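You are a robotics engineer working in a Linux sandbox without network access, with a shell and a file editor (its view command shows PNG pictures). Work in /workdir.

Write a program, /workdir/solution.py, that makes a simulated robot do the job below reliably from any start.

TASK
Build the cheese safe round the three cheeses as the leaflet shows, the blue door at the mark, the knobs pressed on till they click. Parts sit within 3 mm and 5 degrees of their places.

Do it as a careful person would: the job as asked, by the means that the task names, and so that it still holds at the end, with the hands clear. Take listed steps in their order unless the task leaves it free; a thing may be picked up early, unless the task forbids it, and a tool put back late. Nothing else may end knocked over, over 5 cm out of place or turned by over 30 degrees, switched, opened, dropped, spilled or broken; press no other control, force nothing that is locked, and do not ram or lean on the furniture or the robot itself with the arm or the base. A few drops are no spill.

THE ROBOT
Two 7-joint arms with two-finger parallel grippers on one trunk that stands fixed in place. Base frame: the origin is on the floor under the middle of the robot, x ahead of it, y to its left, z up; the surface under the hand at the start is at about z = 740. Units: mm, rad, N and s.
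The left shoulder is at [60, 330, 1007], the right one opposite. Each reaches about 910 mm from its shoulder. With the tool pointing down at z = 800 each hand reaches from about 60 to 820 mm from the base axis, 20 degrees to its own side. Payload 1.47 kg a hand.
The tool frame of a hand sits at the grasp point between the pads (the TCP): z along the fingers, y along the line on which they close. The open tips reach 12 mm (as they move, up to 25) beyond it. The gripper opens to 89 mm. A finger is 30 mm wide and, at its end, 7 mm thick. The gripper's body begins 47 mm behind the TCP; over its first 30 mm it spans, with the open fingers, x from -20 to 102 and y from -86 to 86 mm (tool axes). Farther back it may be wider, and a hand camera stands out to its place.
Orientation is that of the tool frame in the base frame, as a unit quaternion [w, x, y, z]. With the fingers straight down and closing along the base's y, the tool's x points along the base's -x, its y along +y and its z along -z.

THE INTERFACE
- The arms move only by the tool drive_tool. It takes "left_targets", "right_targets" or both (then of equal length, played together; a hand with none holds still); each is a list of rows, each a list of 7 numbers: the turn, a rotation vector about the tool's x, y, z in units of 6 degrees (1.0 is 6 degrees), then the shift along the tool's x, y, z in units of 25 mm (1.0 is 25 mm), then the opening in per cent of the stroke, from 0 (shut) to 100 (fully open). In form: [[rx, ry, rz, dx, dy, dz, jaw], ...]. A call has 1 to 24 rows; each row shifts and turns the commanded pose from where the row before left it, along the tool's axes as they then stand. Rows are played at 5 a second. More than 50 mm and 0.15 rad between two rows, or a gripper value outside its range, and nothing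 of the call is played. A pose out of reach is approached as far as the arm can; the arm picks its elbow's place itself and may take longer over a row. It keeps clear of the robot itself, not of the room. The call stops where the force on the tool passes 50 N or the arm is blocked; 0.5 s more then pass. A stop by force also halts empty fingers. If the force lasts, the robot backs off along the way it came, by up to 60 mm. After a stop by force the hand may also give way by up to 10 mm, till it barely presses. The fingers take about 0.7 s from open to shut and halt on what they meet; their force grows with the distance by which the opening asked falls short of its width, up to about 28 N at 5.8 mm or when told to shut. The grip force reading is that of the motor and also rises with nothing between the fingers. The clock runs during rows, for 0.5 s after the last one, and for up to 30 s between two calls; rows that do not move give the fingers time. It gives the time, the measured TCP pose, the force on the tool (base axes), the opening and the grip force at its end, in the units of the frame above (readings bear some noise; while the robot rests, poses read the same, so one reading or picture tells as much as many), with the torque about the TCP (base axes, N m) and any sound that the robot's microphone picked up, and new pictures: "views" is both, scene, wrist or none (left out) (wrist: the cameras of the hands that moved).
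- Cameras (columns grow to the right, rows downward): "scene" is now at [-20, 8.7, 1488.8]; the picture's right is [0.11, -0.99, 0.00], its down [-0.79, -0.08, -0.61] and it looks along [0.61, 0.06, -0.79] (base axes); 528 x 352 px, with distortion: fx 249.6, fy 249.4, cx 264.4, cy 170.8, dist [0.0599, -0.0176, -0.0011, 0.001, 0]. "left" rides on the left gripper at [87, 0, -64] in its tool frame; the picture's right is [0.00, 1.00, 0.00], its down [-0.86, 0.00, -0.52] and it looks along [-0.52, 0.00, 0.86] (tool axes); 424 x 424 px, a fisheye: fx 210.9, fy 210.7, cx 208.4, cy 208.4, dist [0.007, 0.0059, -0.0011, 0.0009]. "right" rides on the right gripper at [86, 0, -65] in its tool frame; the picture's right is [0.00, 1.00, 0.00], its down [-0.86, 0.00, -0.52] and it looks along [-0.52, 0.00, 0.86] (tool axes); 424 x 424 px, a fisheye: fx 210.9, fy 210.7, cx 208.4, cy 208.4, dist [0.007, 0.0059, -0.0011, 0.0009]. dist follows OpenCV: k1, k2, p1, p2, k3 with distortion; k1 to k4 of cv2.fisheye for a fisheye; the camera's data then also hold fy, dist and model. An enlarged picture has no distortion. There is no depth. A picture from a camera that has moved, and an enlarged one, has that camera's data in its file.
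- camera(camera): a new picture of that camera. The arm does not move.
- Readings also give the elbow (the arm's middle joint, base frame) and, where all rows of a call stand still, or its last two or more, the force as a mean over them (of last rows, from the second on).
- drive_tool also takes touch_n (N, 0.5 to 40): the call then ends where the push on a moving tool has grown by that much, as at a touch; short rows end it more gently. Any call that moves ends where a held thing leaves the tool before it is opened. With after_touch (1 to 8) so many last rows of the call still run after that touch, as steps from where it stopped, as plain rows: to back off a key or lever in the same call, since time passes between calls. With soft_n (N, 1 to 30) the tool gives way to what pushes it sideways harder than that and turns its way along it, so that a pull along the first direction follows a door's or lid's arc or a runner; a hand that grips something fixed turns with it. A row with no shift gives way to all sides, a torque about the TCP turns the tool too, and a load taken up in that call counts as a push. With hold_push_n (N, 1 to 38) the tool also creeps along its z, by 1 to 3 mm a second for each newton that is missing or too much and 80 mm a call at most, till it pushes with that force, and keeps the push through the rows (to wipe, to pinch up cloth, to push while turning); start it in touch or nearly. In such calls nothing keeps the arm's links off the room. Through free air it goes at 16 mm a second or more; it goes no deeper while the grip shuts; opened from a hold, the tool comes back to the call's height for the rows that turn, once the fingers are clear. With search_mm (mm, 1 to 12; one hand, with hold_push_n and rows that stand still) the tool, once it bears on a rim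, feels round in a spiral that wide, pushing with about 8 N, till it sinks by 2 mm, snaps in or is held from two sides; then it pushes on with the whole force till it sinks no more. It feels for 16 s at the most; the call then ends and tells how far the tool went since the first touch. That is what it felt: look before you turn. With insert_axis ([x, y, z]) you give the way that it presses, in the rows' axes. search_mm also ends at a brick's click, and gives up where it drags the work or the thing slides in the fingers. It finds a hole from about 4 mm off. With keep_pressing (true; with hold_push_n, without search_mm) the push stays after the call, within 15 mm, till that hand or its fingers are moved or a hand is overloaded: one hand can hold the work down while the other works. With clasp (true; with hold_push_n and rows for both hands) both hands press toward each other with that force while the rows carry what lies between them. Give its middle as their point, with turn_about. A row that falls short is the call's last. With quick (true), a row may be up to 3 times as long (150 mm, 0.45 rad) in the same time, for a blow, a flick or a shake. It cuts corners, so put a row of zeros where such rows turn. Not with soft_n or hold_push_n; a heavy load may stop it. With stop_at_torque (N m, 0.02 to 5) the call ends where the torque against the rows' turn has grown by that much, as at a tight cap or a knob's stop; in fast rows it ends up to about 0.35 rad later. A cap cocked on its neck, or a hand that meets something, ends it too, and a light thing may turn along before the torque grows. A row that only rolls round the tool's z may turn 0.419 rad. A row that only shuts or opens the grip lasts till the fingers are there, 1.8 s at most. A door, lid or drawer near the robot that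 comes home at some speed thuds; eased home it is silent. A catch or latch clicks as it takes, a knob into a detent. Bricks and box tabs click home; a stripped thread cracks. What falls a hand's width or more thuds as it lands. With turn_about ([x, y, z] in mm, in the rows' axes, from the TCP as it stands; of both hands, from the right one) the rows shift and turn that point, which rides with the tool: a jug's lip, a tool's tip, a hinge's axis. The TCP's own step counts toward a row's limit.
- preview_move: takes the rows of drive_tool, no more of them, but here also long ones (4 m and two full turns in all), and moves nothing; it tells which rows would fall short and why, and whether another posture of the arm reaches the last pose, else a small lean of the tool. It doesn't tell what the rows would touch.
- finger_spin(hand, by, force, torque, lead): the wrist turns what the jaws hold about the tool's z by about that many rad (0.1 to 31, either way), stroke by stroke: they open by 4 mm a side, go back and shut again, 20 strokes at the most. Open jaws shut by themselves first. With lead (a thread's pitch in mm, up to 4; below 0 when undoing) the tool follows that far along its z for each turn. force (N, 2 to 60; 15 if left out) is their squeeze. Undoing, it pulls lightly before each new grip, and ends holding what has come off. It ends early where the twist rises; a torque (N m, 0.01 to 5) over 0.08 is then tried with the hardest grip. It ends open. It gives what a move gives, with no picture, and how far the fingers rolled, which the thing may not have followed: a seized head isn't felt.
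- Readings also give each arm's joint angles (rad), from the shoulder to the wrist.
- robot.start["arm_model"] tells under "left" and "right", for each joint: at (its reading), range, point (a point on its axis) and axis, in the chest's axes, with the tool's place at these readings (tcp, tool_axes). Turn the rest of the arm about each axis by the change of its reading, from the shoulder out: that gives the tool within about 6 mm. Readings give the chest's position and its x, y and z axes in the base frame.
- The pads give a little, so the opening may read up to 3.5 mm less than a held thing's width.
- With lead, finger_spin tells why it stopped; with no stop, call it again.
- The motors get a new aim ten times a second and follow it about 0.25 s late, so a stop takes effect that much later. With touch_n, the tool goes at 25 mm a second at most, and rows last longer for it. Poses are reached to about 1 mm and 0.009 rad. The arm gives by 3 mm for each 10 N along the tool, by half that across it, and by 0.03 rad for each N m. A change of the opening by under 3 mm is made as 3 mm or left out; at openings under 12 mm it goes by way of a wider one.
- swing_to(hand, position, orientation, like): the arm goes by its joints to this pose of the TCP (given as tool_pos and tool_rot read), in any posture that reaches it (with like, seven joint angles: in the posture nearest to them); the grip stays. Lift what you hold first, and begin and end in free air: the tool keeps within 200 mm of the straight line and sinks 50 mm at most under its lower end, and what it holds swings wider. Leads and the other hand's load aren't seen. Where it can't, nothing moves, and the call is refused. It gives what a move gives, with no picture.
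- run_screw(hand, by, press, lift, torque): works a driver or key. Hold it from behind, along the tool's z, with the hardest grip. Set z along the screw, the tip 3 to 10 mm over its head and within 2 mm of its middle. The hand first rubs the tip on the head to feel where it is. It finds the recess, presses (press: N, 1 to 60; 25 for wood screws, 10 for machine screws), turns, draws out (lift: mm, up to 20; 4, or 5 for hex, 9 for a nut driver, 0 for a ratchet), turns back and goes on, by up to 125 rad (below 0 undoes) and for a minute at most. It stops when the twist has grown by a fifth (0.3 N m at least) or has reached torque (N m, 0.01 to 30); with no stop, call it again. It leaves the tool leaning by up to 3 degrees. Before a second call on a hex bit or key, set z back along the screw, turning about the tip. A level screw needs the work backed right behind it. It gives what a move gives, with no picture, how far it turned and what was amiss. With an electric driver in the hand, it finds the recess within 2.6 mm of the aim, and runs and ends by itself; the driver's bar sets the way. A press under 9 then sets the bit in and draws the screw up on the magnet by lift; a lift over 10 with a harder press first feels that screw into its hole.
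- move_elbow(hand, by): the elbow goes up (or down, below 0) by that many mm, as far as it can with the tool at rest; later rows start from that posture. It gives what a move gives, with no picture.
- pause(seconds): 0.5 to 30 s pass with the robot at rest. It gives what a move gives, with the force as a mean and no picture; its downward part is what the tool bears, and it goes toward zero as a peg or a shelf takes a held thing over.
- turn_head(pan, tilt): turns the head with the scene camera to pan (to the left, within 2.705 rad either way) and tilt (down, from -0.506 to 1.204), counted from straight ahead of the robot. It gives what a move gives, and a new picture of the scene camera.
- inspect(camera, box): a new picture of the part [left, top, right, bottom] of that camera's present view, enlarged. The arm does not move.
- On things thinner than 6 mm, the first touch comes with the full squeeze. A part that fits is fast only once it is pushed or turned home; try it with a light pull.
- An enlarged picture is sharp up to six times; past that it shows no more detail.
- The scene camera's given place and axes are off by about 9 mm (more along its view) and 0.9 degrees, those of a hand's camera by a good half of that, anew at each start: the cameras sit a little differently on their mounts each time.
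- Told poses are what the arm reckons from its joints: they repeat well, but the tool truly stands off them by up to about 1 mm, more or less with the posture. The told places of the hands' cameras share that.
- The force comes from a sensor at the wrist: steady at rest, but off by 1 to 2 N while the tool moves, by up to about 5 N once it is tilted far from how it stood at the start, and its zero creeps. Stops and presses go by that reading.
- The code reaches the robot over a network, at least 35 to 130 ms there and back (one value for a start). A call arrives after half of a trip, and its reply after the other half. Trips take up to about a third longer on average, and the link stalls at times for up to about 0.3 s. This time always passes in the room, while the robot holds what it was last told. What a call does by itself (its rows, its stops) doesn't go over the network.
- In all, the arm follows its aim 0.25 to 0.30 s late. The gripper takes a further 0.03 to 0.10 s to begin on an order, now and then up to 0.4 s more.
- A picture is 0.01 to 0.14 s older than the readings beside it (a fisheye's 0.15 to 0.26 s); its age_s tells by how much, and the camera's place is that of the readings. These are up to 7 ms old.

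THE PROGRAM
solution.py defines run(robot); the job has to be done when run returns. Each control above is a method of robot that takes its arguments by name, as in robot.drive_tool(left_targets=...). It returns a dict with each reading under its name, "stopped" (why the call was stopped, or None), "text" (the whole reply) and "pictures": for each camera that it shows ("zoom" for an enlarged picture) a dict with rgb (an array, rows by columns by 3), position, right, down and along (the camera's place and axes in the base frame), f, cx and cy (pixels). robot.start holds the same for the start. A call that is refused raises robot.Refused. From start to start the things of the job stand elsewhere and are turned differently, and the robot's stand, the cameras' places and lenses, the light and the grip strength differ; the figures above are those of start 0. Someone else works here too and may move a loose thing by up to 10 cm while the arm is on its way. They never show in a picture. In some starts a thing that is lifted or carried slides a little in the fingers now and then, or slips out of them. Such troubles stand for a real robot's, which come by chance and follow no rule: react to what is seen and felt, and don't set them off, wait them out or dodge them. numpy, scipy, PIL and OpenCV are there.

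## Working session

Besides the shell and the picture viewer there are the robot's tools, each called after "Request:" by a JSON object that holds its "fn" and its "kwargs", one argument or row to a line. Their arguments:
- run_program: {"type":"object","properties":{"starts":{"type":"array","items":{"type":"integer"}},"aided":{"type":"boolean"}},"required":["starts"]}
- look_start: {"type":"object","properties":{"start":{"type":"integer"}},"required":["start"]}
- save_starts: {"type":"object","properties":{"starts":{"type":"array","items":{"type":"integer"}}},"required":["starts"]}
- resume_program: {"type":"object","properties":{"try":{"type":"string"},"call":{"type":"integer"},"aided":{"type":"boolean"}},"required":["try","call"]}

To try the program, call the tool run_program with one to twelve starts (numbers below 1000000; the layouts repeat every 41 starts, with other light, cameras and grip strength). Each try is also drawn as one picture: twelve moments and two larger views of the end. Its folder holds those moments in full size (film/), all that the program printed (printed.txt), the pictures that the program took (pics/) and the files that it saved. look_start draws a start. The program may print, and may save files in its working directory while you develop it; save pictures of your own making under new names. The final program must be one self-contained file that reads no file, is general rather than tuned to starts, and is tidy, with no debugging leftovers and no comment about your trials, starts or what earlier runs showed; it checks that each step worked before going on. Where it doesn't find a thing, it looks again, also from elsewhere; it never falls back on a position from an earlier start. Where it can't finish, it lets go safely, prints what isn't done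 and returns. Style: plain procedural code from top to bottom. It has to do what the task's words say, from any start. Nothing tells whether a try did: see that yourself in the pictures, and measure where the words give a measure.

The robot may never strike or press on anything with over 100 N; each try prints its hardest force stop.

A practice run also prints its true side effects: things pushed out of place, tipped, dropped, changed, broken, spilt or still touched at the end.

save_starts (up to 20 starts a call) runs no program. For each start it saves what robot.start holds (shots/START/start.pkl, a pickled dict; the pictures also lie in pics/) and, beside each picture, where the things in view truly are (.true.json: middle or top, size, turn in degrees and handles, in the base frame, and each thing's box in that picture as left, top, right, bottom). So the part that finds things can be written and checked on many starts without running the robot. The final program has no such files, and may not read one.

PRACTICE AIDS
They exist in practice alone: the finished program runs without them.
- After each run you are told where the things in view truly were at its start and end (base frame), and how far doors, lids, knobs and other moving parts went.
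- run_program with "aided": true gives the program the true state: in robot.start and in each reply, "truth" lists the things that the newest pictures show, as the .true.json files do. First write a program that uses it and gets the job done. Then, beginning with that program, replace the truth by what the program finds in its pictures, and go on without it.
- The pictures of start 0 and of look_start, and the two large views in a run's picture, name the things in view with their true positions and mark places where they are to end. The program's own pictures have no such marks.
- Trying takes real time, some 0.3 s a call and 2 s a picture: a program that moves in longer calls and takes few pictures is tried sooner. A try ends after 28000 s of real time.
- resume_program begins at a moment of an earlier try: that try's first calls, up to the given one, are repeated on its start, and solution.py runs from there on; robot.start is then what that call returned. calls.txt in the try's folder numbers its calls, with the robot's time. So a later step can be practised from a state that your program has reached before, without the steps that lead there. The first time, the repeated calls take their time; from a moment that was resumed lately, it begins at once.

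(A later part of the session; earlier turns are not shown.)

```bash
cd /workdir && cat src/g_steps.py
```

```text
# ---------------------------------------------------------------- handling

def take_turn(hand):
    """Let one hand work, with the other out of its way and its camera measured."""
    if link["at work"] != hand or twisted(hand):
        park(link["at work"])
    link["at work"] = hand
    if not mount[hand].any():
        calibrate(hand)


def hover(hand, pose, height):
    travel(hand, within_reach(hand, raised(pose, height), 4.0))


def take(hand, name, grasp):
    """Grip a thing whose place is known, and lift it free."""
    width, wide, above, free, _ = handling(kind_of(name), grasp)
    pose = things[name] @ grasp
    travel(hand, raised(pose, above))
    if drive(hand, [pose], 5.0, touch_n=6.0):
        early = tool(hand)[2, 3] - pose[2, 3]
        rise(hand, above - early if early > 6 else 2.5)
        if early > 6:
            raise Trouble("the fingers met something on their way to the %s" % kind_of(name))
    set_jaw(hand, LIGHT_GRIP.get(kind_of(name), 0.0))
    if empty(hand, kind_of(name)) or opening(hand) > width + 3.0:
        let_go(hand, wide, above)
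        raise Trouble("the fingers missed the %s" % kind_of(name))
    held = inv(tool(hand)) @ things[name]
    held[1, 3] = inv(grasp)[1, 3]
    load[hand], link["taken from"] = (name, held), (things.pop(name), seat.pop(name, None))
    link.setdefault(("home", name), link["taken from"])
    fallen.discard(name)
    if rise(hand, free, 10.0):
        raise Trouble("the %s does not come free" % kind_of(name))


def pick_up(names, goal, hands):
    """Take one of some like things, by a grasp that suits its goal. One that has toppled is first stood up."""
    if not names:
        raise Trouble("a part is not to be found")
    for _ in range(9):
        toppled = [name for name in names if lying(name)][:1]
        _, hand, name, pose = choose_grasp(toppled, None, SHOULDER) if toppled else choose_grasp(names, goal, hands)
        if hand is None:
            raise Trouble("no hand can take a %s to its place" % kind_of(names[0]))
        grasp = inv(things[name]) @ pose
        jaw[hand], above = handling(kind_of(name), grasp)[1:3]
        take_turn(hand)
        hover(hand, things[name] @ grasp, max(above, 170) if name == "roof" else above)
        if locate(hand, name):
            take(hand, name, grasp)
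            if not toppled:
                return hand
            stand_up(hand)
    raise Trouble("the %s does not stay in place" % kind_of(name))


def stand_up(hand):
    """Take the held cheese or knob, which had toppled, to a free place and tip it toward upright there.
    If the grasp does not allow that, lay it down so that it can be taken better."""
    name, held = load[hand]
    kind, lean = kind_of(name), lean_of(link["taken from"][0])
    width, wide = HANDLING[kind][:2]
    place = free_place(hand, name, tool(hand), [things["base"]])
    facing, tipped = place @ frame(yaw=heading(hand, grip(*place[:3, 3]))), pinch(2, width, 0, 63)
    righting = lean_of(tipped @ held) < lean - 70
    hold, turns = (tipped, (60, -60, 90, -90, 120, -120)) if righting else (resting(kind, lean) @ inv(held), (0, 40, -40, 80, -80))
    cost, pose = best_pose(hand, [facing @ frame(yaw=turn) @ hold for turn in turns], 30, wide, all_but())
    if cost >= BARRED:
        raise Trouble("there is no room to stand the %s up" % kind)
    hover(hand, pose, 30)
    stand_on_table(hand, upright(pose @ held, TABLE) if righting else pose @ held, 30)


def let_go(hand, wide, above):
    load.pop(hand, None)
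    set_jaw(hand, wide)
    hold = within_reach(hand, raised(tool(hand), above), 2.0)
    drive(hand, [hold], 20.0)


def release(hand, pose, holder=None):
    """Leave the held thing standing at a pose."""
    name, held = load[hand]
    things[name] = pose
    if holder:
        seat[name] = holder
    let_go(hand, *handling(kind_of(name), inv(held))[1:3])
    return name


def settle(hand, goal, point=(0, 0, 0), within=(0.6, 0.6, 1.0)):
    """Bring the held thing to a pose, so that one point of it is true within some mm along the thing's axes."""
    held = load[hand][1]
    drive(hand, [goal @ inv(held)], 15.0)
    for _ in range(7):
        miss = apply(goal, point) - apply(tool(hand) @ held, point)
        if (np.abs(miss @ goal[:3, :3]) < within).all():
            break
        drive(hand, [frame(*miss) @ tool(hand)])


def lower(hand, goal, touch):
    """Lower the held thing till it bears. Tells how far above its goal it stays."""
    held = load[hand][1]
    rise(hand, goal[2, 3] - 4.0 - (tool(hand) @ held)[2, 3], 4.0, touch_n=touch)
    return (tool(hand) @ held)[2, 3] - goal[2, 3]


def set_in(hand, goal, clear, touch, point=(0, 0, 0), holder="base"):
    """Lower the held thing into its place from `clear` mm above it. Where it bears too early, try round about."""
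    for x, y in [(0, 0), (0, 0), *circle(0, 0, 2.7, 0, 6)[[0, 2, 4, 1, 3, 5], :2]]:
        settle(hand, raised(goal @ frame(x, y), clear), point)
        height = lower(hand, goal, touch)
        if height < 3.5:
            return release(hand, goal, holder)
        rise(hand, max(clear - height, 0.0) + 5.0)
        measure_load(hand)
    raise Trouble("the %s does not go into its place" % kind_of(load[hand][0]))


def present(hand, pose):
    """Hold a sheet near a pose, turned so that the head sees its face, and see from there how it hangs."""
    if not edge_on(hand):
        return
    head, grasp = eye_of(link["head"]), inv(load[hand][1])
    way = (head - pose)[:3, 3] / np.linalg.norm((head - pose)[:3, 3])
    turned = [pose @ frame(yaw=turn) for turn in (0, 12, -12, 24, -24, 36, -36)]
    hover(hand, max(turned, key=lambda at: min(abs(way @ at[:3, 1]), 0.35) - (abs(wrist_turn(hand, at @ grasp)) > 150)) @ grasp, 20)
    call("pause", seconds=0.5)
    search_load(hand, zoom("scene", head, corners_of(carried(), 25)), [1.5, 1, 1.5, 0.5, 1.5, 0.5])
    name, held = load[hand]
    risen = (tool(hand) @ (held - inv(grasp)))[2, 3]   # nothing slides upward: a small rise is the camera's error
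    load[hand] = name, inv(tool(hand)) @ raised(tool(hand) @ held, -np.clip(risen, 0.0, 4.0))


def keep_low(hand, pose):
    """Carry a knob close over the table to the foot of the safe, well behind the table's edge, to lift it only there.
    If it fell from a height, it would roll far."""
    start, body, safe = tool(hand), body_of(hand), solids_of(["base"] + riders("base"))
    if load[hand][0] not in KNOBS or start[2, 3] > TABLE + 100:
        return
    feet = [frame(*(point - pose[:3, 3])) @ pose for radius in (150, 175, 200, 230, 270, 320)
            for point in circle(*things["base"][:2, 3], radius, start[2, 3], 36)]
    for foot in sorted(feet, key=lambda at: apart(at, pose) + 1.5 * max(150 - on_table(at[:3, 3]), 0)):
        if (strain(hand, foot) < BARRED and room_for(body, foot, all_but()) > 20
                and all(room_for(body, step, safe) > 20 for step in crossing(hand, start, foot))):
            return travel(hand, foot)


def bring(hand, place, inward=0.0):
    """Carry the held thing over a place on the base, or some mm inward of it, and see how it hangs.
    Gives the place, turned as the thing will stand in it."""
    name, held = load[hand]
    cost, pose = best_delivery(hand, [name], things["base"] @ place, inv(held))
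    if cost >= BARRED:
        raise Trouble("the %s hand cannot bring the %s to its place" % (hand, kind_of(name)))
    waiting = frame(*things["base"][:3, :2] @ place[:2, 3] * -inward / 80) @ raised(pose @ held, HANDLING[kind_of(name)][4])
    present(hand, waiting)
    keep_low(hand, waiting @ inv(held))
    hover(hand, waiting @ inv(load[hand][1]), 0)
    measure_load(hand)
    return inv(things["base"]) @ pose @ held


def sight(hand, name, place, points):
    """Measure the base or the roof in a picture of some points round a place. Gives the picture."""
    pic = look(hand, apply(things["base"] @ place, points))
    if not locate(hand, name, pic):
        raise Trouble("the %s has moved" % name)
    return pic


def stand_on_table(hand, goal, height):
    """Lower the held thing from some height over a place on the table till it bears, and let go of it."""
    rise(hand, -height - 6.0, 3.0, touch_n=3.0)
    release(hand, goal)


def set_down(hand, goal, holder=None):
    """Stand the held thing on the table or in its rack."""
    name, held = load[hand]
    goal = best_hold(hand, kind_of(name), goal, inv(held), 40, all_but(holder))[1] @ held
    present(hand, raised(goal, 60))
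    hover(hand, goal @ inv(load[hand][1]), 45)
    if holder is None:
        return stand_on_table(hand, goal, 45)
    measure_load(hand)
    if holder != "panel rack":
        return set_in(hand, goal, HANDLING[kind_of(name)][3], 4.0, holder=holder)
    thread(hand, raised(goal, 22), 73.5, 10)
    lower(hand, goal, 8.0)
    return release(hand, goal, holder)


def slide_base(path):
    """Pinch the base from above and slide it along a path."""
    _, hand, width, grasp = sliding_grip(path)
    if hand is None:
        raise Trouble("no hand can slide the base")
    if width < 10:   # held by a single wall, the base may swing: it is only drawn a little nearer
        path = path[:2] + [pose for pose in path[2:]
                           if apart(pose, path[0]) < 55 and abs(wrap(yaw_of(pose) - yaw_of(path[0]))) < 15]
    take_turn(hand)
    jaw[hand] = width + 22.0
    hover(hand, things["base"] @ grasp, 120)
    if not locate(hand, "base"):
        return
    pose = things["base"] @ grasp
    travel(hand, raised(pose, 16))
    if drive(hand, [raised(pose, 3)], 4.0, touch_n=5.0):
        raise Trouble("the fingers met something on their way to the base")
    set_jaw(hand, width + 7.0)
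    rise(hand, -8, 1.0, touch_n=3.0)
    rise(hand, 1.0 + finger_reach(width) - finger_reach(opening(hand)))
    set_jaw(hand, 0.0)
    if abs(opening(hand) - width) < 4:
        grasp = inv(things["base"]) @ tool(hand)
        for pose in path[1:]:
            if drive(hand, [pose @ grasp], 12.0, touch_n=20.0):
                break
        relocate("base", upright(tool(hand) @ inv(grasp), TABLE))
    let_go(hand, width + 12.0, 30)
    hover(hand, grip(*things["base"][:3, 3], yaw_of(tool(hand))), 220)
    locate(hand, "base")


def put_cheese(hand, place):
    place = bring(hand, place)
    sight(hand, "base", place, lattice([-110, 110], [-110, 110], [0]))
    set_in(hand, things["base"] @ place, 9, 4.0)


def put_post(hand, place):
    place = bring(hand, place)
    sight(hand, "base", place, lattice([-40, 90], [-40, 90], [0]))
    goal = things["base"] @ place
    name = set_in(hand, goal, TENON + 4, 8.0, (0, 0, -TENON))
    if not locate(hand, name) or apart(things[name], goal) > 3:
        raise Trouble("the post does not stand in its socket")


def post_at(pose):
    return min(POSTS, key=lambda name: apart(things[name], pose) if seat.get(name) == "base" else np.inf)


def mouth_of(goal):
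    """The pose midway between the tops of the two grooves that take a sheet, and how far they lie from it."""
    ends = []
    for side in (-1, 1):
        grooves = apply(things[post_at(goal @ frame(80 * side))], [(7, 0, POST_TOP), (0, 7, POST_TOP)])
        ends.append(min(grooves, key=lambda groove: np.linalg.norm(groove - goal[:3, 3])))
    way = ends[1] - ends[0]
    return frame(*(ends[0] + way / 2), np.degrees(np.arctan2(way[1], way[0]))), np.linalg.norm(way) / 2


def dip(hand, corner, depth):
    """Feel, step by step, whether a corner of the held sheet goes down freely by some mm. If it bears, it is
    taken back up. The farther it is from the grip, the lighter is the push that turns the sheet in the fingers."""
    start = tool(hand)
    push, limit = min(1.5, 100 / apart(start, start @ load[hand][1] @ corner)), link["hanging"] + 2.5
    for step in range(depth):
        rise(hand, -1.0)
        if force(hand)[2] > limit:
            break
        if step == 0:
            limit = force(hand)[2] + push
    else:
        return True
    rise(hand, start[2, 3] - tool(hand)[2, 3])
    if force(hand)[2] - link["hanging"] > 2.5:
        raise Trouble("the %s hangs lower than it seemed" % kind_of(load[hand][0]))
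    measure_load(hand)
    return False


def thread(hand, mouth, half, depth):
    """Set the lower corners of the held sheet into their grooves, one after the other, each by a dip of some mm."""
    tip, clear = np.degrees(depth / (2 * HALF_PANEL)), 0.4 * depth
    side = max((-1, 1), key=lambda end: spare_reach(hand, mouth @ pitch(tip * end) @ inv(load[hand][1])))
    first, second = frame(side * HALF_PANEL), frame(-side * HALF_PANEL)
    for inset, across in ((2.3, 0), (3, 0.8), (3, -0.8), (3, 1.6), (3, -1.6), (3.8, 0)):
        corner = mouth @ frame(side * (half - inset), across, clear)
        settle(hand, corner @ pitch((tip + 0.5) * side) @ inv(first), first[:3, 3], (0.7, 0.35, 0.8))
        if dip(hand, first, depth):
            break
    else:
        raise Trouble("the first corner does not find its groove")
    for nudge, swerve in ((0.8, 0), (2.0, 0), (1.5, 0.8), (1.5, -0.8), (1.5, 1.6), (1.5, -1.6), (3.0, 0)):
        corner = mouth @ frame(side * (half + nudge - 2 * HALF_PANEL), across + swerve, clear)
        settle(hand, corner @ twist([0, 0, 0, 0, tip * side, -side * swerve * 0.4]) @ inv(second), second[:3, 3], (0.5, 0.35, 0.8))
        if dip(hand, second, depth):
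            return
    raise Trouble("the second corner does not find its groove")


def lowest(hand):
    return apply(tool(hand), hand_points(opening(hand)))[:, 2].min()


def slide_home(hand, mouth, half, depth):
    """Thread the held sheet into its grooves and slide it down to the base, or till the fingers reach the roof."""
    thread(hand, mouth, half, depth)
    goal, held = mouth @ frame(z=-POST_TOP), load[hand][1]
    drive(hand, [raised(mouth, -depth - 3) @ inv(held)], 4.0)
    short = max(POST_TOP + ROOF_TOP + (tool(hand) @ held)[2, 3] - lowest(hand), 0.0) * ("roof" in fitted)
    if force(hand)[2] - link["hanging"] > 3.0 or not -3.0 < lower(hand, goal, 12.0) - short < 6.0:
        raise Trouble("the %s does not go down its grooves" % kind_of(load[hand][0]))
    name = release(hand, goal, "base")
    if recognise(look(hand), name) is None:
        raise Trouble("the %s does not stand in its grooves" % kind_of(name))


def put_panel(hand, place):
    place = bring(hand, place, 45.0)
    pic = sight(hand, "base", place, lattice([-105, 105], [-25, 25], [0, POST_TOP]))
    for side in (-80, 80):
        locate(hand, post_at(things["base"] @ place @ frame(side)), pic)
    mouth, half = mouth_of(things["base"] @ place)
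    drive(hand, [raised(mouth, 14) @ inv(load[hand][1])], 20.0)
    slide_home(hand, mouth, half, 10)


def inspect_safe(hand):
    """Measure the base and its posts from above with the empty hand."""
    take_turn(hand)
    for _ in range(3):
        middle = things["base"][:3, 3]
        hover(hand, grip(*middle, heading(hand, grip(*middle))) @ frame(-20), 290)
        pic = look(hand, corners_of(solids_of(["base"] + riders("base")), 10))
        if locate(hand, "base", pic):
            break
    for name in POSTS:
        pose = recognise(pic, name)
        things[name] = things[name] if pose is None else pose


def put_roof(hand, place):
    bring(hand, place)
    pins = np.array([apply(things[post_at(things["base"] @ corner)], (*PIN, 0)) for corner in PLACES["post"]])
    way = pins[1] + pins[2] - pins[0] - pins[3] + np.cross(pins[2] + pins[3] - pins[0] - pins[1], [0, 0, 1])
    goal = frame(*pins.mean(0), np.degrees(np.arctan2(way[1], way[0]))) @ frame(z=POST_TOP)
    set_in(hand, goal, PIN_TOP - POST_TOP + 4, 10.0)
    hover(hand, tool(hand), 130)
    locate(hand, "roof")


def put_knob(hand, place):
    place = bring(hand, place)
    sight(hand, "roof", place, lattice([-60, 60], [-60, 60], [0]))
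    set_in(hand, things["base"] @ place, 14, 4.0)


def press(name):
    """Press a knob with the shut finger tips till it clicks."""
    hand = link["at work"]
    if apart(tool(hand), things[name]) > 40:
        hover(hand, best_hold(hand, "knob", things[name], GRIPS["knob"][0][1], 40, all_but(name))[1], 60)
        if not locate(hand, "roof"):
            raise Trouble("the safe has moved")
    top = tool(hand)
    top[:3, 3] = raised(things[name], KNOB_TOP)[:3, 3]
    top = top @ frame(z=-finger_reach(0.0))
    drive(hand, [raised(top, 12)])
    set_jaw(hand, 0.0)
    link["heard"] = ""
    for push in (18.0, 26.0, 34.0):
        rise(hand, -60.0, 3.0, touch_n=push)
        drive(hand, [raised(top, 12)], 10.0)
        if "snap" in link["heard"] or "click" in link["heard"]:
            return
    raise Trouble("the knob does not click")


def put_door(hand, place):
    place = bring(hand, place)
    sight(hand, "roof", place, lattice([-130, 130], [-30, 30], [POST_TOP]))
    slot = things["base"] @ place @ frame(z=POST_TOP + ROOF_TOP)
    drive(hand, [raised(slot, 12) @ inv(load[hand][1])], 20.0)
    thread(hand, slot, 73.5, 5)
    slide_home(hand, *mouth_of(things["base"] @ place), 5)
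    set_jaw(hand, 0.0)
    rise(hand, things["door"][2, 3] + DOOR_TOP - 5.0 - lowest(hand), 4.0, touch_n=6.0)
    proud = lowest(hand) - things["door"][2, 3] - DOOR_TOP
    rise(hand, 40.0)
    if abs(proud) > 3.5:
        raise Trouble("the door does not stand on the base")
```

```bash
cd /workdir && cat src/c_vision.py; cat dev/build.sh dev/hooks.py dev/full.py dev/ed.py dev/off.py dev/log.sh
```

```text
# ---------------------------------------------------------------- seeing

def picture(raw, camera):
    told = np.eye(4)
    told[:3] = np.array([raw["right"], raw["down"], raw["along"], raw["position"]], float).T
    told[:3, :3] = Rotation.from_matrix(told[:3, :3]).as_matrix()
    hand = camera if camera in SHOULDER else link["at work"]
    hidden_by = [(tool(hand), solid + [[-0.5], [0.5]]) for solid in hand_solids(opening(hand))]
    soft = cv2.GaussianBlur(np.asarray(raw["rgb"], np.float32), (0, 0), 0.7)
    return dict(raw, camera=camera, told=told, soft=soft, hidden_by=hidden_by)


def eye_of(pic):
    return pic["told"] @ twist(mount[pic["camera"]])


def project(lens, eye, points):
    local = apply(inv(eye), points)
    k = lens.get("dist")
    if lens.get("model") == "fisheye":
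        radius = np.hypot(local[..., 0], local[..., 1]) + 1e-9
        angle = np.arctan2(radius, local[..., 2])
        flat = local[..., :2] * (angle * np.polyval([k[3], k[2], k[1], k[0], 1], angle ** 2) / radius)[..., None]
    else:
        flat = local[..., :2] / np.maximum(local[..., 2:], 1e-3)
        if k is not None:
            square = np.minimum((flat ** 2).sum(-1, keepdims=True), 3.0)
            flat = flat * np.polyval([k[4], k[1], k[0], 1], square)
    return flat * [lens["f"], lens.get("fy", lens["f"])] + [lens["cx"] - 0.5, lens["cy"] - 0.5]


def in_picture(pic, pixels, border=2):
    rows, columns = pic["soft"].shape[:2]
    return ((pixels > border) & (pixels < [columns - 1 - border, rows - 1 - border])).all(-1)


def sample(image, pixels):
    pixels = pixels.astype(np.float32)
    return cv2.remap(image, pixels[..., 0], pixels[..., 1], cv2.INTER_LINEAR, borderMode=cv2.BORDER_REPLICATE)


def hidden(points, eye, solids):
    """Which points lie behind one of the solids."""
    result = np.zeros(len(points), bool)
    for pose, solid in solids:
        back = inv(pose)
        start = apply(back, points)
        way = apply(back, eye[:3, 3]) - start + 1e-9
        low, high = (solid[0] + 0.1 - start) / way, (solid[1] - 0.1 - start) / way
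        result |= np.maximum(np.minimum(low, high).max(1), 0) < np.minimum(np.maximum(low, high).min(1), 1)
    return result


def colours(pic):
    """Maps from 0 to 1 of the kit's colours, judged against the green of the table."""
    if "colours" not in pic:
        tone = np.log(pic["soft"] + 8.0)
        green = (tone[..., 1] - tone[..., 0] > 0.13) & (tone[..., 1] - tone[..., 2] > 0.1) & (tone[..., 1] > 3.8)
        if green.mean() > 0.02:
            link["green", pic["camera"]] = np.median(tone[green], 0)
        tone = tone - link.get(("green", pic["camera"]), np.log([98.0, 133.0, 100.0]))
        red, blue, light = tone[..., 0] - tone[..., 1], tone[..., 2] - tone[..., 1], tone[..., 1]
        warm = ramp(red, 0.2, 0.34) * ramp(red - blue, 0.25, 0.4)
        wood = warm * ramp(light, -0.25, -0.05) * ramp(red, 0.8, 0.65)
        green = ramp(red, 0.25, 0.12) * ramp(blue, 0.3, 0.18) * ramp(light, -1.1, -0.8)
        maps = {"green": green, "covered": 1 - green, "warm": warm, "wood": wood, "dark": (warm - wood) * ramp(red, 0.4, 0.55),
                "yellow": warm * ramp(blue, -0.12, -0.22) * ramp(light, -0.5, -0.3) * ramp(red, 0.7, 0.6),
                "blue": ramp(blue - red, 0.25, 0.45) * ramp(blue, 0.25, 0.4),
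                "white": ramp(red, 0.12, 0.22) * ramp(blue, 0.08, 0.18) * ramp(light, 0.0, 0.2)}
        pic["colours"] = {name: image.astype(np.float32) for name, image in maps.items()}
    return pic["colours"]


def plan_view(pics, colour, xs, ys, z):
    """One colour as seen on a level plane; later pictures cover earlier ones."""
    points = np.stack(np.meshgrid(xs, ys, [z], indexing="ij"), -1)[:, :, 0]
    layer = np.zeros(points.shape[:2], np.float32)
    for pic in pics:
        pixels = project(pic, eye_of(pic), points)
        layer = np.where(in_picture(pic, pixels), sample(colours(pic)[colour], pixels), layer)
    return layer


def spot(pics, patches, area, yaws=(0.0,), count=1, gap=3.0, z=TABLE, known=()):
    """The best places (score, pose) within an area for a pattern of coloured patches. A patch with a weight
    below zero counts against a place. Where one of the known solids is seen, the pictures tell nothing."""
    pad = int(max(np.abs(points[:, :2]).sum(1).max() for _, _, points in patches) / gap) + 2
    xs, ys = (np.arange(low - pad * gap, high + (pad + 1) * gap, gap) for low, high in (area[:2], area[2:]))
    rows, columns, grid = len(xs) - 2 * pad, len(ys) - 2 * pad, lattice(xs, ys, [z])
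    layers, padded, eye = {}, [(pose, solid + [[-4], [4]]) for pose, solid in known], eye_of(pics[0])
    for colour, against, height in {(colour, weight < 0, up) for colour, weight, points in patches for up in points[:, 2]}:
        layer, rays = plan_view(pics, colour, xs, ys, z + height), grid + [0, 0, height] - eye[:3, 3]
        ends = eye[:3, 3] + rays * (z + 5 - eye[2, 3]) / rays[:, 2:]
        layer[hidden(ends, eye, padded).reshape(layer.shape)] = 0.0 if against else 0.4
        layers[colour, against, height] = layer
    best, best_yaw = np.full((rows, columns), -9.0), np.zeros((rows, columns))
    for yaw in yaws:
        score = np.zeros((rows, columns), np.float32)
        for colour, weight, points in patches:
            cells = np.rint(apply(frame(yaw=yaw), points)[:, :2] / gap).astype(int) + pad
            for (i, j), height in zip(cells, points[:, 2]):
                score += layers[colour, weight < 0, height][i:i + rows, j:j + columns] * np.float32(weight / len(points))
        score = cv2.GaussianBlur(score, (0, 0), 0.7)
        best_yaw[score > best] = yaw
        best = np.maximum(best, score)
    best /= sum(weight for _, weight, _ in patches if weight > 0)
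    size = min(np.linalg.norm(points[:, :2], axis=1).max() for _, _, points in patches)
    found = []
    for _ in range(count):
        i, j = np.unravel_index(best.argmax(), best.shape)
        found.append((float(best[i, j]), frame(xs[i + pad], ys[j + pad], z, best_yaw[i, j])))
        best[np.hypot(*np.ogrid[-i:rows - i, -j:columns - j]) * gap < 1.5 * size + 8] = -9.0
    return found


def outline(pic, kind, pose, edges, others):
    """Visible points along the edges of a shape, in its own axes, each with its edge's direction."""
    if edges is not None:
        return points_along(pic, pose, edges, others + [(pose, solid) for solid in SOLIDS[kind]])
    rim = np.vstack([circle(0, 0, radius, z, 48) for radius, z in ROUND[kind]])
    rim = rim[cv2.convexHull(project(pic, eye_of(pic), apply(pose, rim)).astype(np.float32), returnPoints=False)[:, 0]]
    level = apply(inv(pose), eye_of(pic)[:3, 3])[2]
    end = [] if 0 < level < ROUND[kind][-1][1] else hoop(0, 0, *ROUND[kind][0 if level <= 0 else -1], 32)
    return points_along(pic, pose, list(zip(rim, np.roll(rim, 1, 0))) + end, others)


def points_along(pic, pose, edges, solids):
    eye, edges = eye_of(pic), np.array(edges, float)
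    lengths = np.linalg.norm(edges[:, 1] - edges[:, 0], axis=1)
    counts = np.clip(lengths / 1.2, 1, 10 + lengths / 8).astype(int)
    which = np.repeat(np.arange(len(edges)), counts)
    share = np.concatenate([(np.arange(count) + 1.0) / (count + 1) for count in counts])
    way = (edges[:, 1] - edges[:, 0])[which]
    points = edges[which, 0] + share[:, None] * way
    world = apply(pose, points)
    seen = in_picture(pic, project(pic, eye, world), 4) & ~hidden(world, eye, solids + pic["hidden_by"])
    return points[seen], (way / lengths[which, None])[seen]


def edge_profiles(pic, pose, points, ways, reach, lit=False):
    """Pixels and normals of edge points, and the contrast at each half pixel along the normals.
    With `lit`, an edge counts in full only if its left side is the lighter one."""
    eye = eye_of(pic)
    pixels = project(pic, eye, apply(pose, points))
    along = project(pic, eye, apply(pose, points + 0.1 * ways)) - pixels
    along /= np.linalg.norm(along, axis=1, keepdims=True) + 1e-12
    normals = along[:, ::-1] * [1, -1]
    line = pixels[:, None] + np.arange(-2 * reach - 1, 2 * reach + 2)[None, :, None] * normals[:, None] / 2
    tone = sum(sample(pic["soft"], line + side * along[:, None]) for side in (-1.5, 0, 1.5)) / 360
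    step = tone[:, 2:] - tone[:, :-2]
    return pixels, normals, np.linalg.norm(step, axis=2) * np.where(lit & (step[..., 0] < 0), 0.03, 1.0)


def sensitivity(pic, pose, points, normals):
    """How far each edge point moves across its edge, in pixels, per mm or degree of the shape."""
    eye = eye_of(pic)
    pixels = project(pic, eye, apply(pose, points))
    return np.stack([((project(pic, eye, apply(pose @ twist(step), points)) - pixels) * normals).sum(1) / 0.01
                     for step in 0.01 * np.eye(6)], 1)


def edge_matches(pic, pose, points, ways, reach, lit):
    """Edge points with the pixel and normal of the edge found next to each."""
    pixels, normals, contrast = edge_profiles(pic, pose, points, ways, reach, lit)
    peak = (contrast[:, 1:-1] >= contrast[:, :-2]) & (contrast[:, 1:-1] > contrast[:, 2:])
    nearness = np.exp(-(np.arange(1 - 2 * reach, 2 * reach) / (1.5 * reach)) ** 2)
    strength = contrast[:, 1:-1] * peak
    index, rows = (np.sqrt(strength) * nearness).argmax(1), np.arange(len(points))
    before, middle, after = (contrast[rows, index + shift] for shift in range(3))
    offset = (index + 1 - 2 * reach + 0.5 * (before - after) / np.minimum(before - 2 * middle + after, -1e-6)) / 2
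    good = strength[rows, index] > 0.025
    return points[good], (pixels + offset[:, None] * normals)[good], normals[good]


def fit(pics, kind, pose, span, slack=None, edges=None, others=(), pivot=np.eye(4)):
    """Lay a shape's edges on the pictures. It is searched within `span` (a twist about `pivot`), then eased
    in within `slack`. Gives the pose and the share of its visible edges that was found."""
    lit = edges is None and kind in LIT
    edges = EDGES.get(kind) if edges is None else edges
    span = np.array(span, float)
    free = np.flatnonzero(span)
    slack = span if slack is None else np.array(slack, float)

    def views(at):
        shapes = [(pic, *outline(pic, kind, at @ inv(pivot), edges, list(others))) for pic in pics]
        return [(pic, apply(inv(pivot), points), ways @ pivot[:3, :3]) for pic, points, ways in shapes if len(points)]

    pose = pose @ pivot
    for scale, steps in ((1.0, 21), (0.2, 11)):
        tries = np.zeros((steps ** len(free), 6))
        tries[:, free] = list(itertools.product(*[np.linspace(-scale, scale, steps) * span[i] for i in free]))
        score, toll = np.zeros(len(tries)), 0.015 * ((tries[:, free] / span[free]) ** 2).sum(1)
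        for pic, points, ways in views(pose):
            moves = sensitivity(pic, pose, points, edge_profiles(pic, pose, points, ways, 1)[1])
            far = np.abs(moves) @ span * scale
            reach = int(min(far.max(), 150)) + 3
            contrast = edge_profiles(pic, pose, points, ways, reach, lit)[2]
            width = max(0.7, np.median(far) / (steps - 1))
            contrast = cv2.dilate(contrast / (contrast + 0.1), np.ones((1, 2 * int(width) + 1), np.uint8))
            contrast = cv2.GaussianBlur(contrast, (0, 0), width, sigmaY=0.01)
            for row, move in zip(contrast, moves):
                score += row[np.clip(np.rint(2 * (tries @ move + reach)).astype(int), 0, len(row) - 1)] - toll
        pose = pose @ twist(tries[score.argmax()])
    start, share = pose, 0.0
    for reach in (4, 3, 2, 2):
        rows, misses, total = [np.zeros((0, 6))], [np.zeros(0)], 0
        for pic, points, ways in views(pose):
            total += len(points)
            points, pixels, normals = edge_matches(pic, pose, points, ways, reach, lit)
            rows.append(sensitivity(pic, pose, points, normals))
            misses.append(((pixels - project(pic, eye_of(pic), apply(pose, points))) * normals).sum(1))
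        allowed = np.clip(0.5 * np.linalg.norm(np.vstack(rows)[:, :3], axis=1), 1.0, 2.0)
        rows, misses = np.vstack(rows) * slack, np.concatenate(misses)
        if len(misses) < 12:
            return pose @ inv(pivot), 0.0
        moved, step = untwist(inv(start) @ pose) / np.maximum(slack, 1e-3) * (slack > 0), np.zeros(6)
        for _ in range(6):
            weights = 1 / (1 + ((misses - rows @ step) / (0.2 * reach)) ** 2) ** 2
            step = np.linalg.solve((rows.T * weights) @ rows + np.eye(6), (rows.T * weights) @ misses - moved)
        pose = pose @ twist(step * slack)
        share = np.count_nonzero(np.abs(misses - rows @ step) < allowed) / total
    return pose @ inv(pivot), share


def turned_by_grooves(pic, pose):
    """A post's pose, turned by quarters so that its grooves lie where the picture shows them.
    A groove on the far side shows less plainly than one that faces the camera."""
    turns, grooved = [pose @ frame(yaw=turn) for turn in (0, 90, 180, 270)], []
    for turn in turns:
        points, ways = points_along(pic, turn, GROOVE, [])
        contrast = edge_profiles(pic, turn, points, ways, 2, True)[2].max(1) if len(points) else np.zeros(1)
        facing = np.cos(np.arctan2(*apply(inv(turn), eye_of(pic)[:3, 3])[1::-1]))
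        grooved.append(np.mean(contrast / (contrast + 0.1)) - 0.12 * facing)
    return turns[np.argmax(grooved + np.roll(grooved, -1))]


#!/bin/bash
# usage: build.sh            final program
#        build.sh dev        with logging
#        build.sh RUN STEP   with logging, resuming after that step of that run
#        build.sh file.py    with a test file
cd /workdir
if [ -z "$1" ]; then cat src/[a-z]_*.py > solution.py
elif [ -f "$1" ]; then cat src/[a-z]_*.py dev/hooks.py dev/full.py "$1" > solution.py
else cat src/[a-z]_*.py dev/hooks.py dev/full.py > solution.py
  if [ -n "$2" ]; then r=$(basename $(ls -d runs/$1*|head -1)); echo "RESUME=('$r',$2)" >> solution.py; grep "== $(printf %02d $2):" runs/$r/printed.txt; fi
fi
python -m py_compile solution.py && (python -m pyflakes solution.py 2>/dev/null | grep -v redefinition; wc -l solution.py)
# ---- dev hooks
import pickle, time, traceback
from PIL import Image
np.set_printoptions(precision=2,suppress=True,linewidth=200)
DBG={'n':0,'calls':0,'save':True,'t0':time.time(),'verbose':True}
def draw(pic,items,k=1.5):
    im=cv2.resize(np.asarray(pic['rgb']),None,fx=k,fy=k,interpolation=cv2.INTER_CUBIC)
    for (kind,pose,edges,others),col in items:
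        pts,_=outline(pic,kind,pose,EDGES.get(kind) if edges is None else edges,list(others))
        if len(pts):
            for u in project(pic,eye_of(pic),apply(pose,pts)): cv2.circle(im,tuple(np.rint(((u+.5)*k-.5)*16).astype(int).tolist()),12,col,-1,cv2.LINE_AA,4)
    return im
_fit=fit
def fit(pics,kind,pose,span,slack=None,edges=None,others=(),pivot=np.eye(4)):
    Q,sh=_fit(pics,kind,pose,span,slack,edges,others,pivot); DBG['n']+=1
    print(f"  [{DBG['calls']}] fit#{DBG['n']} {kind} d{untwist(inv(pose@pivot)@Q@pivot)} share {sh:.2f} at {Q[:3,3]} {yaw_of(Q):.1f}")
    if DBG['save']:
        Image.fromarray(draw(pics[0],[((kind,Q,edges,others),(255,0,255))])).save(f"fit{DBG['n']:03d}.jpg",quality=88)
        slim=[{k:v for k,v in p.items() if k not in('soft','colours')} for p in pics]
        if len(pics)==1: pickle.dump((slim,kind,pose,span,slack,edges,others,pivot,dict(mount)),open(f"fit{DBG['n']:03d}.pkl",'wb'))
    return Q,sh
_call=call
def call(command,**a):
    DBG['calls']+=1
    r=_call(command,**a)
    snd=[l for l in r.get('text','').split('\n') if any(w in l.lower() for w in('sound','click','thud','heard','slid','slip','out of reach'))]
    if (r.get('stopped') and ('as much as was asked' not in r['stopped'] or a.get('touch_n') in (8.0,20.0,6.0))) or snd: print(f"  [{DBG['calls']}] {command} t={r.get('time_s')} stopped={str(r.get('stopped'))[:150]} {snd}")
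    return r
def keep(label):
    st=dict(link={k:v for k,v in link.items() if k not in("robot","pans")},jaw=jaw,mount=mount,things=things,seat=seat,load=load,fitted=fitted,calls=DBG['calls'])
    pickle.dump(st,open(f'state_{label}.pkl','wb')); print(f"== {label}: call {DBG['calls']} t={link['now']['time_s']} real {time.time()-DBG['t0']:.0f} q {np.array(link['now'][link['at work']+'_joint angles'])[:3]}")
def restore(robot,path):
    st=pickle.load(open(path,'rb'))
    for k in('link','jaw','mount','things','seat','load'): globals()[k].update(st[k])
    fitted[:]=st.get('fitted',[]); link.setdefault('bound for',(None,None)); link.setdefault("heard",""); link["pans"]=itertools.cycle((0.1,-0.1,0.0)); link['robot']=robot; DBG['calls']=st['calls']
def show():
    print(' | '.join(f"{n} {p[0,3]:.1f},{p[1,3]:.1f},{yaw_of(p):.1f}" for n,p in things.items()))
def trace(name,extra=lambda *a,**k:''):
    f=globals()[name]
    def g(*a,**k):
        r=f(*a,**k); h=a[0] if a and isinstance(a[0],str) and a[0] in SHOULDER else None
        s=f" pos {tool(h)[:3,3]} F {force(h)} w {opening(h)} g {link['now'][h+'_gripper_force']}" if h else ''
        print(f"  [{DBG['calls']}] {name} t={link['now']['time_s']} {[round(float(x),1) if not isinstance(x,str) else x for x in a if isinstance(x,(str,int,float))]} -> {round(r,2) if isinstance(r,float) else str(r)[:17] if isinstance(r,(str,bool,np.bool_)) else ''}{s} {extra(*a,**k)}")
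        return r
    globals()[name]=g
for n in('set_jaw','lower'): trace(n)
trace('adjust',lambda c,*a:f"{mount[c]} {things['base'][:2,3]} {yaw_of(things['base']):.2f}")
trace('settle',lambda h,goal,point=(0,0,0),*a,**k:f"miss {(apply(goal,point)-apply(tool(h)@load[h][1],point))@goal[:3,:3]} rot {untwist(inv(goal)@tool(h)@load[h][1])[3:]}")
trace('dip'); trace('press')
_mo=mouth_of
def mouth_of(g):
    m,h=_mo(g); print('  mouth',untwist(inv(g)@m),'half',round(h,2)); return m,h
MID={'cheese':18,'post':67.5,'panel':64,'door':83,'knob':10.5,'roof':17}
def tru(pose,kind):
    T=[t for t in link['now'].get('truth',[]) if t['name'].split('_')[0].split(' ')[0]==kind or kind in t['name'] and 'rack' not in t['name']]
    if not T: return ''
    m=(pose@frame(z=MID[kind]))[:3,3]; t=min(T,key=lambda t:np.linalg.norm(np.array(t['centre'])-m))
    return f"truth-belief {np.array(t['centre'])-m}"
_fl=fit_load
def fit_load(*a):
    global fit
    f,fit=fit,_fit
    try: r=_fl(*a)
    finally: fit=f
    DBG['merit']=r[1]; return r
def _note(what,hand,before,pic):
    name,held=load[hand]; DBG['n']+=1
    print(f"  [{DBG['calls']}] {what}#{DBG['n']} {name} slid {untwist(held@inv(before))} merit {DBG['merit']:.2f} {tru(tool(hand)@held,kind_of(name))}")
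    k=kind_of(name); Image.fromarray(draw(pic,[((k,tool(hand)@held,HELD_EDGES.get(k),all_but()),(255,0,255))])).save(f"fit{DBG['n']:03d}.jpg",quality=88)
    pickle.dump(({k:v for k,v in pic.items() if k not in('soft','colours')},hand,name,before,tool(hand),dict(things),dict(mount)),open(f"held{DBG['n']:03d}.pkl",'wb'))
_sl=search_load
def search_load(hand,pic,slack):
    b=load[hand][1]
    try: _sl(hand,pic,slack)
    finally: _note('head' if pic['camera']=='scene' else 'hand',hand,b,pic)
_lk=look
def look(*a):
    DBG['pic']=_lk(*a); return DBG['pic']
_ml=measure_load
def measure_load(hand):
    n,b=load[hand]; _ml(hand)
    if kind_of(n)=='panel': _note('edge',hand,b,DBG['pic'])
# ---- dev tail
_persist=persist
DBG['step']=0; DBG['skip']=0
def persist(step,*a):
    DBG['step']+=1
    if DBG['step']<=DBG['skip']: return
    label=f"{DBG['step']:02d}"
    what=step.__name__+(' '+kind_of(a[0][0]) if step.__name__=='install' else '')
    print('## step',label,what)
    r=_persist(step,*a); keep(label)
    if DBG['step']<=2: show()
    return r
_init=Trouble.__init__
def _tinit(self,*a):
    DBG.setdefault('tr',[]).append((DBG['calls'],a[0][:50])); _init(self,*a); fr=traceback.extract_stack()[:-1]
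    print(f"!! [{DBG['calls']}] t={link['now']['time_s']} TROUBLE {a} in",' < '.join(f.name for f in fr[::-1][:6]))
Trouble.__init__=_tinit
_cg=choose_grasp
def choose_grasp(names,goal,hands):
    r=_cg(names,goal,hands)
    if goal is not None and r[1]: print(f"  [{DBG['calls']}] grasp cost {r[0]:.1f} {r[1]} {r[2]} at {things[r[2]][:3,3]} tilt {np.degrees(np.arccos(min(1,-r[3][2,2]))):.0f}")
    return r
_cs=choose_site
def choose_site():
    p=_cs(); print('  site',p[-1][:2,3],'from',p[0][:2,3],'turn',round(wrap(yaw_of(p[-1])-yaw_of(p[0]))),'strain',site_strain(p[-1][None]),in_the_way(p)); return p
_fo=follow
def follow(pics,name):
    b=things[name][:2,3].copy(); r=_fo(pics,name); print(f"  [{DBG['calls']}] follow {name} {r} {b} -> {things[name][:2,3]}")
    if DBG['save']: pickle.dump([{k:v for k,v in p.items() if k not in('soft','colours')} for p in pics],open(f"follow{DBG['calls']:03d}.pkl",'wb'))
    return r
_ov=overview
def overview():
    pics=_ov(); pickle.dump([{k:v for k,v in p.items() if k not in('soft','colours')} for p in pics],open(f"survey{DBG['calls']:03d}.pkl",'wb')); return pics
_run=run
RESUME=None
def run(robot):
    global wake
    if RESUME:
        DBG['skip']=RESUME[1]; wake=lambda r: restore(r,f'/workdir/runs/{RESUME[0]}/state_{RESUME[1]:02d}.pkl')
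    try: _run(robot)
    except Exception: traceback.print_exc(file=__import__('sys').stdout); print('!! CRASH')
    show(); print(('.'*999+'\n')*3+'== end',link['now']['time_s'],'real',round(time.time()-DBG['t0']),'fitted',len(fitted),'troubles',DBG.get('tr'))
def sub(f,a,b):
    f='/workdir/src/'+f; s=open(f).read(); assert s.count(a)==1,(f,a,s.count(a)); open(f,'w').write(s.replace(a,b))
def func(f,name,new):
    import re
    f='/workdir/src/'+f; s=open(f).read(); m=re.search(r'^def %s\(.*?(?=^\S|\Z)'%name,s,re.S|re.M); assert m,(f,name)
    rest=s[m.end():]
    open(f,'w').write(s[:m.start()]+(new.strip('\n')+'\n\n\n' if new else '')+rest)
# offline loader
import sys, pickle, json, time, glob
from PIL import Image
for f in sorted(glob.glob('/workdir/src/[a-y]_*.py')): exec(compile(open(f).read(),f,'exec'))
np.set_printoptions(precision=2,suppress=True,linewidth=200)
for c in('scene','left','right'): mount[c]=np.zeros(6)
def loadpic(path):
    d=json.load(open(path+'.json')); d['rgb']=np.array(Image.open(path+'.png').convert('RGB')); return d
def truth(s): return json.load(open(f'/workdir/shots/{s}/pics/000_scene.true.json'))['things']
def draw(pic,items,k=2):
    im=cv2.resize(np.asarray(pic['rgb']),None,fx=k,fy=k,interpolation=cv2.INTER_CUBIC)
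    for kind,pose,edges in items:
        pts,_=outline(pic,kind,pose,EDGES.get(kind) if edges is None else edges,[])
        if len(pts):
            for u in project(pic,eye_of(pic),apply(pose,pts)): cv2.circle(im,tuple(np.rint(((u+.5)*k-.5)*16).astype(int).tolist()),14,(255,0,255),-1,cv2.LINE_AA,4)
    return im
def save(ims,cols,name='/workdir/dev/m.png'):
    h=max(i.shape[0] for i in ims); w=max(i.shape[1] for i in ims); rows=(len(ims)+cols-1)//cols
    M=np.zeros((rows*h,cols*w,3),np.uint8)
    for k,i in enumerate(ims): M[(k//cols)*h:(k//cols)*h+i.shape[0],(k%cols)*w:(k%cols)*w+i.shape[1]]=i
    Image.fromarray(M).save(name)
def replay(path):
    slim,kind,pose,span,slack,edges,others,pivot,m=pickle.load(open(path,'rb')); mount.update(m)
    pics=[dict(p,soft=cv2.GaussianBlur(np.asarray(p["rgb"], np.float32), (0, 0), 0.7)) for p in slim]
    return pics,kind,pose,span,slack,edges,others,pivot
def misses(pic,kind,pose,edges=None,others=(),lit=False,reach=4):
    pts,ways=outline(pic,kind,pose,EDGES.get(kind) if edges is None else edges,list(others))
    pts,pix,nor=edge_matches(pic,pose,pts,ways,reach,lit)
    s=np.linalg.norm(sensitivity(pic,pose,pts,nor)[:,:3],axis=1)
    return pts,((pix-project(pic,eye_of(pic),apply(pose,pts)))*nor).sum(1)/s
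#!/bin/bash
# log.sh RUN from to  (steps)
r=$(ls -d /workdir/runs/$1*|head -1)
awk -v a="## step $(printf %02d $2)" -v b="## step $(printf %02d $(($3+1)))" 'index($0,a)==1{p=1} index($0,b)==1{p=0} p' $r/printed.txt | grep -v '^\.\.\.\.' | sed -E 's/ +/ /g; s/\[ /[/g; s/ \]/]/g; s/-0\. /0 /g; s/0\. /0 /g' | cut -c1-${W:-170}
```

```bash
cd /workdir && ls runs | tail -22; W=220 dev/log.sh 041_start51 2 3 | head -120
```

```text
040_start41
040_start43
040_start45
040_start46
040_start48
040_start50
040_start51
040_start56
040_start58
040_start60
041_start42
041_start43
041_start44
041_start46
041_start48
041_start50
041_start51
041_start52
041_start53
041_start56
042_start52
043_start52
## step 02 place_base
 site [511.86 92.98] from [511.86 92.98] turn 0 strain [1.53] ['knob 1', 'knob 3', 'knob 4']
 [21] grasp cost 1.1 right knob 1 at [336. 81. 740.] tilt 0
 [24] fit#89 knob d[-0.33 -0.28 0.43 0 0 0.] share 0.96 at [337.17 80.72 740.43] 0.0
 [27] set_jaw t=61.2 ['right', 17.0] -> pos [337.2 80.9 766.2] F [0.2 0 0.1] w 18.8 g 17.7 
 [31] set_jaw t=68.7 ['right', 42.0] -> pos [335.7 84.1 765.8] F [0 0 0.] w 42.0 g 0.1 
 [32] grasp cost 1.4 right knob 3 at [372. 174. 740.] tilt 0
 [35] fit#90 knob d[1.7 -0.35 0.67 0 0 0.] share 0.99 at [373.7 173.65 740.67] 0.0
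 [38] set_jaw t=79.6 ['right', 17.0] -> pos [373.7 174.1 766.5] F [0 0.1 0.1] w 18.8 g 18.0 
 [44] set_jaw t=100.4 ['right', 42.0] -> pos [672.1 -238.1 766.4] F [0.3 0.1 0.1] w 42.0 g 0.1 
 [45] grasp cost 1.6 right knob 4 at [441. -45. 740.] tilt 0
 [48] fit#91 knob d[0.71 1.73 0.64 0 0 0.] share 0.97 at [441.71 -44.77 740.64] 0.0
 [51] set_jaw t=112.1 ['right', 17.0] -> pos [441.8 -45.5 767.9] F [0.6 -0.1 0.] w 18.8 g 18.0 
 [55] set_jaw t=124.0 ['right', 42.0] -> pos [671.2 -311.9 767.2] F [0.3 -0.2 -0.1] w 42.4 g 0.2 
== 02: call 56 t=125.0 real 222 q [-0.55 0.82 0.76]
base 511.9,93.0,87.8 | roof 480.7,-212.7,-87.4 | post rack 377.2,396.0,-105.4 | post 1 401.1,482.8,-105.4 | post 2 385.2,425.0,-105.4 | post 3 369.2,367.1,-105.4 | post 4 353.3,309.3,-105.4 | panel rack 579.1,368.4,-77.0
## step 03 install cheese
 [56] grasp cost 2.8 right cheese 1 at [438. -384. 740.] tilt 0
 [59] fit#92 cheese d[1.01 1.02 1.59 0 0 0.] share 0.98 at [440.51 -381.48 741.59] 0.0
 [62] set_jaw t=134.5 ['right', 0.0] -> pos [440.3 -381.7 767.4] F [0.1 -0.2 0.] w 49.2 g 22.2 
 [66] hand#93 cheese 1 slid [-1.57 0.88 -0.51 0.01 0 -0.02] merit 0.93 truth-belief [0.31 -0.31 -2.72]
 [68] fit#94 base d[0.4 0.41 0.26 -0.01 0.01 0.24] share 0.55 at [511.47 93.39 740.26] 88.1
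 [68] fit#95 base d[4.11 0.46 0.08 -0.01 -0.01 0.25] share 0.53 at [511.56 97.1 740.08] 88.1
 [68] fit#96 base d[0.01 0 0.09 -0.01 -0.01 -0.01] share 0.52 at [511.55 97.11 740.09] 88.1
 [68] fit#97 base d[7.8 1.74 0.1 0 0 2.77] share 0.33 at [510.41 89.83 740.1] 90.6
 [68] fit#98 base d[3.45 -1.05 0.18 -0.01 0.01 -2.51] share 0.52 at [511.43 93.29 740.18] 88.1
 [68] fit#99 base d[-6.96 0.04 0.13 0 -0.02 0.24] share 0.57 at [511.56 97.02 740.13] 88.1
 [68] fit#100 base d[0.01 0 0.13 0 -0.01 -0.] share 0.57 at [511.56 97.03 740.13] 88.1
 [68] fit#101 base d[-1.29 -8.38 0.24 -0.01 0.01 1.82] share 0.40 at [509.18 91.38 740.24] 89.7
 [68] fit#102 base d[2.01 -2.27 0.24 -0.01 0.01 -1.58] share 0.54 at [511.46 93.38 740.24] 88.1
 [68] fit#103 base d[8.87 -7.36 -0.05 -0.01 0.02 2.24] share 0.37 at [508.55 90.56 739.95] 90.1
 [68] fit#104 base d[2.65 -2.88 0.08 -0.01 0.01 -1.99] share 0.52 at [511.43 93.22 740.08] 88.1
 [68] fit#105 base d[-2.6 -6.74 0.08 0 -0.01 -2.77] share 0.33 at [507.49 101.13 740.08] 85.1
 [68] fit#106 base d[-0.04 -0.02 0.11 -0.01 0 0.01] share 0.33 at [507.51 101.09 740.11] 85.1
 [68] fit#107 base d[3.55 7.67 0.13 0 0 -2.37] share 0.32 at [515.32 96.82 740.13] 85.5
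 [68] fit#108 base d[-3.42 3.35 0.23 -0.01 0.01 2.41] share 0.57 at [511.71 93.68 740.23] 87.9
 [68] fit#109 base d[8.32 7.54 0.08 0 -0.01 3.26] share 0.21 at [515.64 90.57 740.08] 91.1
 [68] fit#110 base d[-0.89 0.53 0.18 0 0 -0.38] share 0.24 at [515.13 89.67 740.18] 90.7
 [68] fit#111 base d[-7.47 7.32 0.13 0 0 -2.34] share 0.30 at [515.26 96.79 740.13] 85.5
 [68] fit#112 base d[-3.41 3.3 0.21 -0.01 0.01 2.38] share 0.56 at [511.7 93.64 740.21] 87.9
 [69] settle t=144.9 ['right'] -> pos [542.4 57.3 805.4] F [0.5 -0.1 -0.8] w 49.2 g 21.4 miss [-0.29 0.33 0.48] rot [-0.05 -0.14 -0.22]
 [70] lower t=146.3 ['right', 4.0] -> 3.92 pos [542.7 57.6 800.8] F [0.3 0.1 0.] w 49.2 g 22.5 
 [73] hand#113 cheese 1 slid [0.15 -0.35 0 -0.11 0 -0.07] merit 0.94 truth-belief [1.14 -0.96 -2.81]
 [76] settle t=151.8 ['right'] -> pos [542.5 57.1 806.2] F [0.2 -0.3 -0.8] w 49.2 g 22.2 miss [-0.06 0.19 -0.32] rot [-0.1 0.29 -0.15]
 [77] lower t=153.2 ['right', 4.0] -> 3.92 pos [543.1 57.6 800.8] F [0 0 0.2] w 49.2 g 22.7 
 [80] hand#114 cheese 1 slid [-0.41 -0.16 -0.08 0.08 0 -0.08] merit 0.91 truth-belief [1.33 -0.79 -2.6]
 [82] settle t=157.5 ['right'] -> pos [545.6 57.1 805.5] F [0 -0.1 -0.8] w 49.2 g 22.6 miss [-0.21 -0.02 0.32] rot [0.5 -0.04 0.08]
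 [83] lower t=158.6 ['right', 4.0] -> 8.28 pos [545.8 57.3 805.1] F [0.3 0 0.1] w 49.2 g 22.6 
 [86] hand#115 cheese 1 slid [0.03 0.15 0.05 -0.11 0 -0.02] merit 0.91 truth-belief [0.94 -0.69 -2.74]
 [87] settle t=162.0 ['right'] -> pos [541.6 59.8 806.2] F [0.3 -0.2 -0.9] w 49.2 g 22.5 miss [-0.32 0.17 -0.35] rot [-0.19 -0.13 -0.41]
 [88] lower t=163.3 ['right', 4.0] -> 3.85 pos [541.2 60.7 800.7] F [0.3 -0.1 0.1] w 49.2 g 22.5 
 [91] hand#116 cheese 1 slid [0.22 0.1 0.37 -0.05 0 -0.02] merit 0.91 truth-belief [0.52 -1.07 -2.58]
 [93] settle t=167.6 ['right'] -> pos [541.1 54.8 806.7] F [0.2 -0.1 -0.9] w 49.2 g 22.6 miss [-0.06 0.41 -0.48] rot [-0.15 0.24 0.12]
 [94] lower t=169.0 ['right', 4.0] -> 3.48 pos [541. 56.3 800.7] F [0.4 2.1 0.1] w 49.2 g 23.1 
 [95] set_jaw t=170.0 ['right', 68.0] -> pos [540.9 54.3 800.5] F [0 0 -0.2] w 68.0 g 0.0 
== 03: call 96 t=171.2 real 300 q [-1.79 -0.87 2.17]
```

```bash
cd /workdir && r=$(ls -d runs/041_start51*); ls $r | head -30; sed -n 55,100p $r/calls.txt | cut -c1-260
```

```text
calls.txt
film
film.png
fit001.jpg
fit001.pkl
fit002.jpg
fit002.pkl
fit003.jpg
fit003.pkl
fit004.jpg
fit004.pkl
fit005.jpg
fit005.pkl
fit006.jpg
fit006.pkl
fit007.jpg
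fit007.pkl
fit008.jpg
fit008.pkl
fit009.jpg
fit009.pkl
fit010.jpg
fit010.pkl
fit011.jpg
fit011.pkl
fit012.jpg
fit012.pkl
fit013.jpg
fit013.pkl
fit014.jpg
55 124.0 s drive_tool
56 125.0 s drive_tool
57 127.7 s drive_tool
58 128.7 s pause
59 128.8 s inspect
60 130.1 s drive_tool
61 132.7 s drive_tool
62 134.5 s drive_tool
63 135.7 s drive_tool
64 139.5 s drive_tool
65 140.5 s pause
66 140.6 s inspect
67 142.4 s pause
68 142.4 s inspect
69 144.9 s drive_tool
70 146.3 s drive_tool
71 147.2 s drive_tool
72 148.2 s pause
73 148.2 s inspect
74 150.0 s drive_tool
75 151.0 s drive_tool
76 151.8 s drive_tool
77 153.2 s drive_tool
78 154.0 s drive_tool
79 155.1 s pause
80 155.2 s inspect
81 156.7 s drive_tool
82 157.5 s drive_tool
83 158.6 s drive_tool
84 159.4 s drive_tool
85 160.4 s pause
86 160.5 s inspect
87 162.0 s drive_tool
88 163.3 s drive_tool
89 164.2 s drive_tool
90 165.2 s pause
91 165.3 s inspect
92 166.8 s drive_tool
93 167.6 s drive_tool
94 169.0 s drive_tool
95 170.0 s drive_tool
96 171.2 s drive_tool
97 177.0 s drive_tool
98 177.8 s drive_tool
99 179.4 s swing_to
100 185.0 s drive_tool
```

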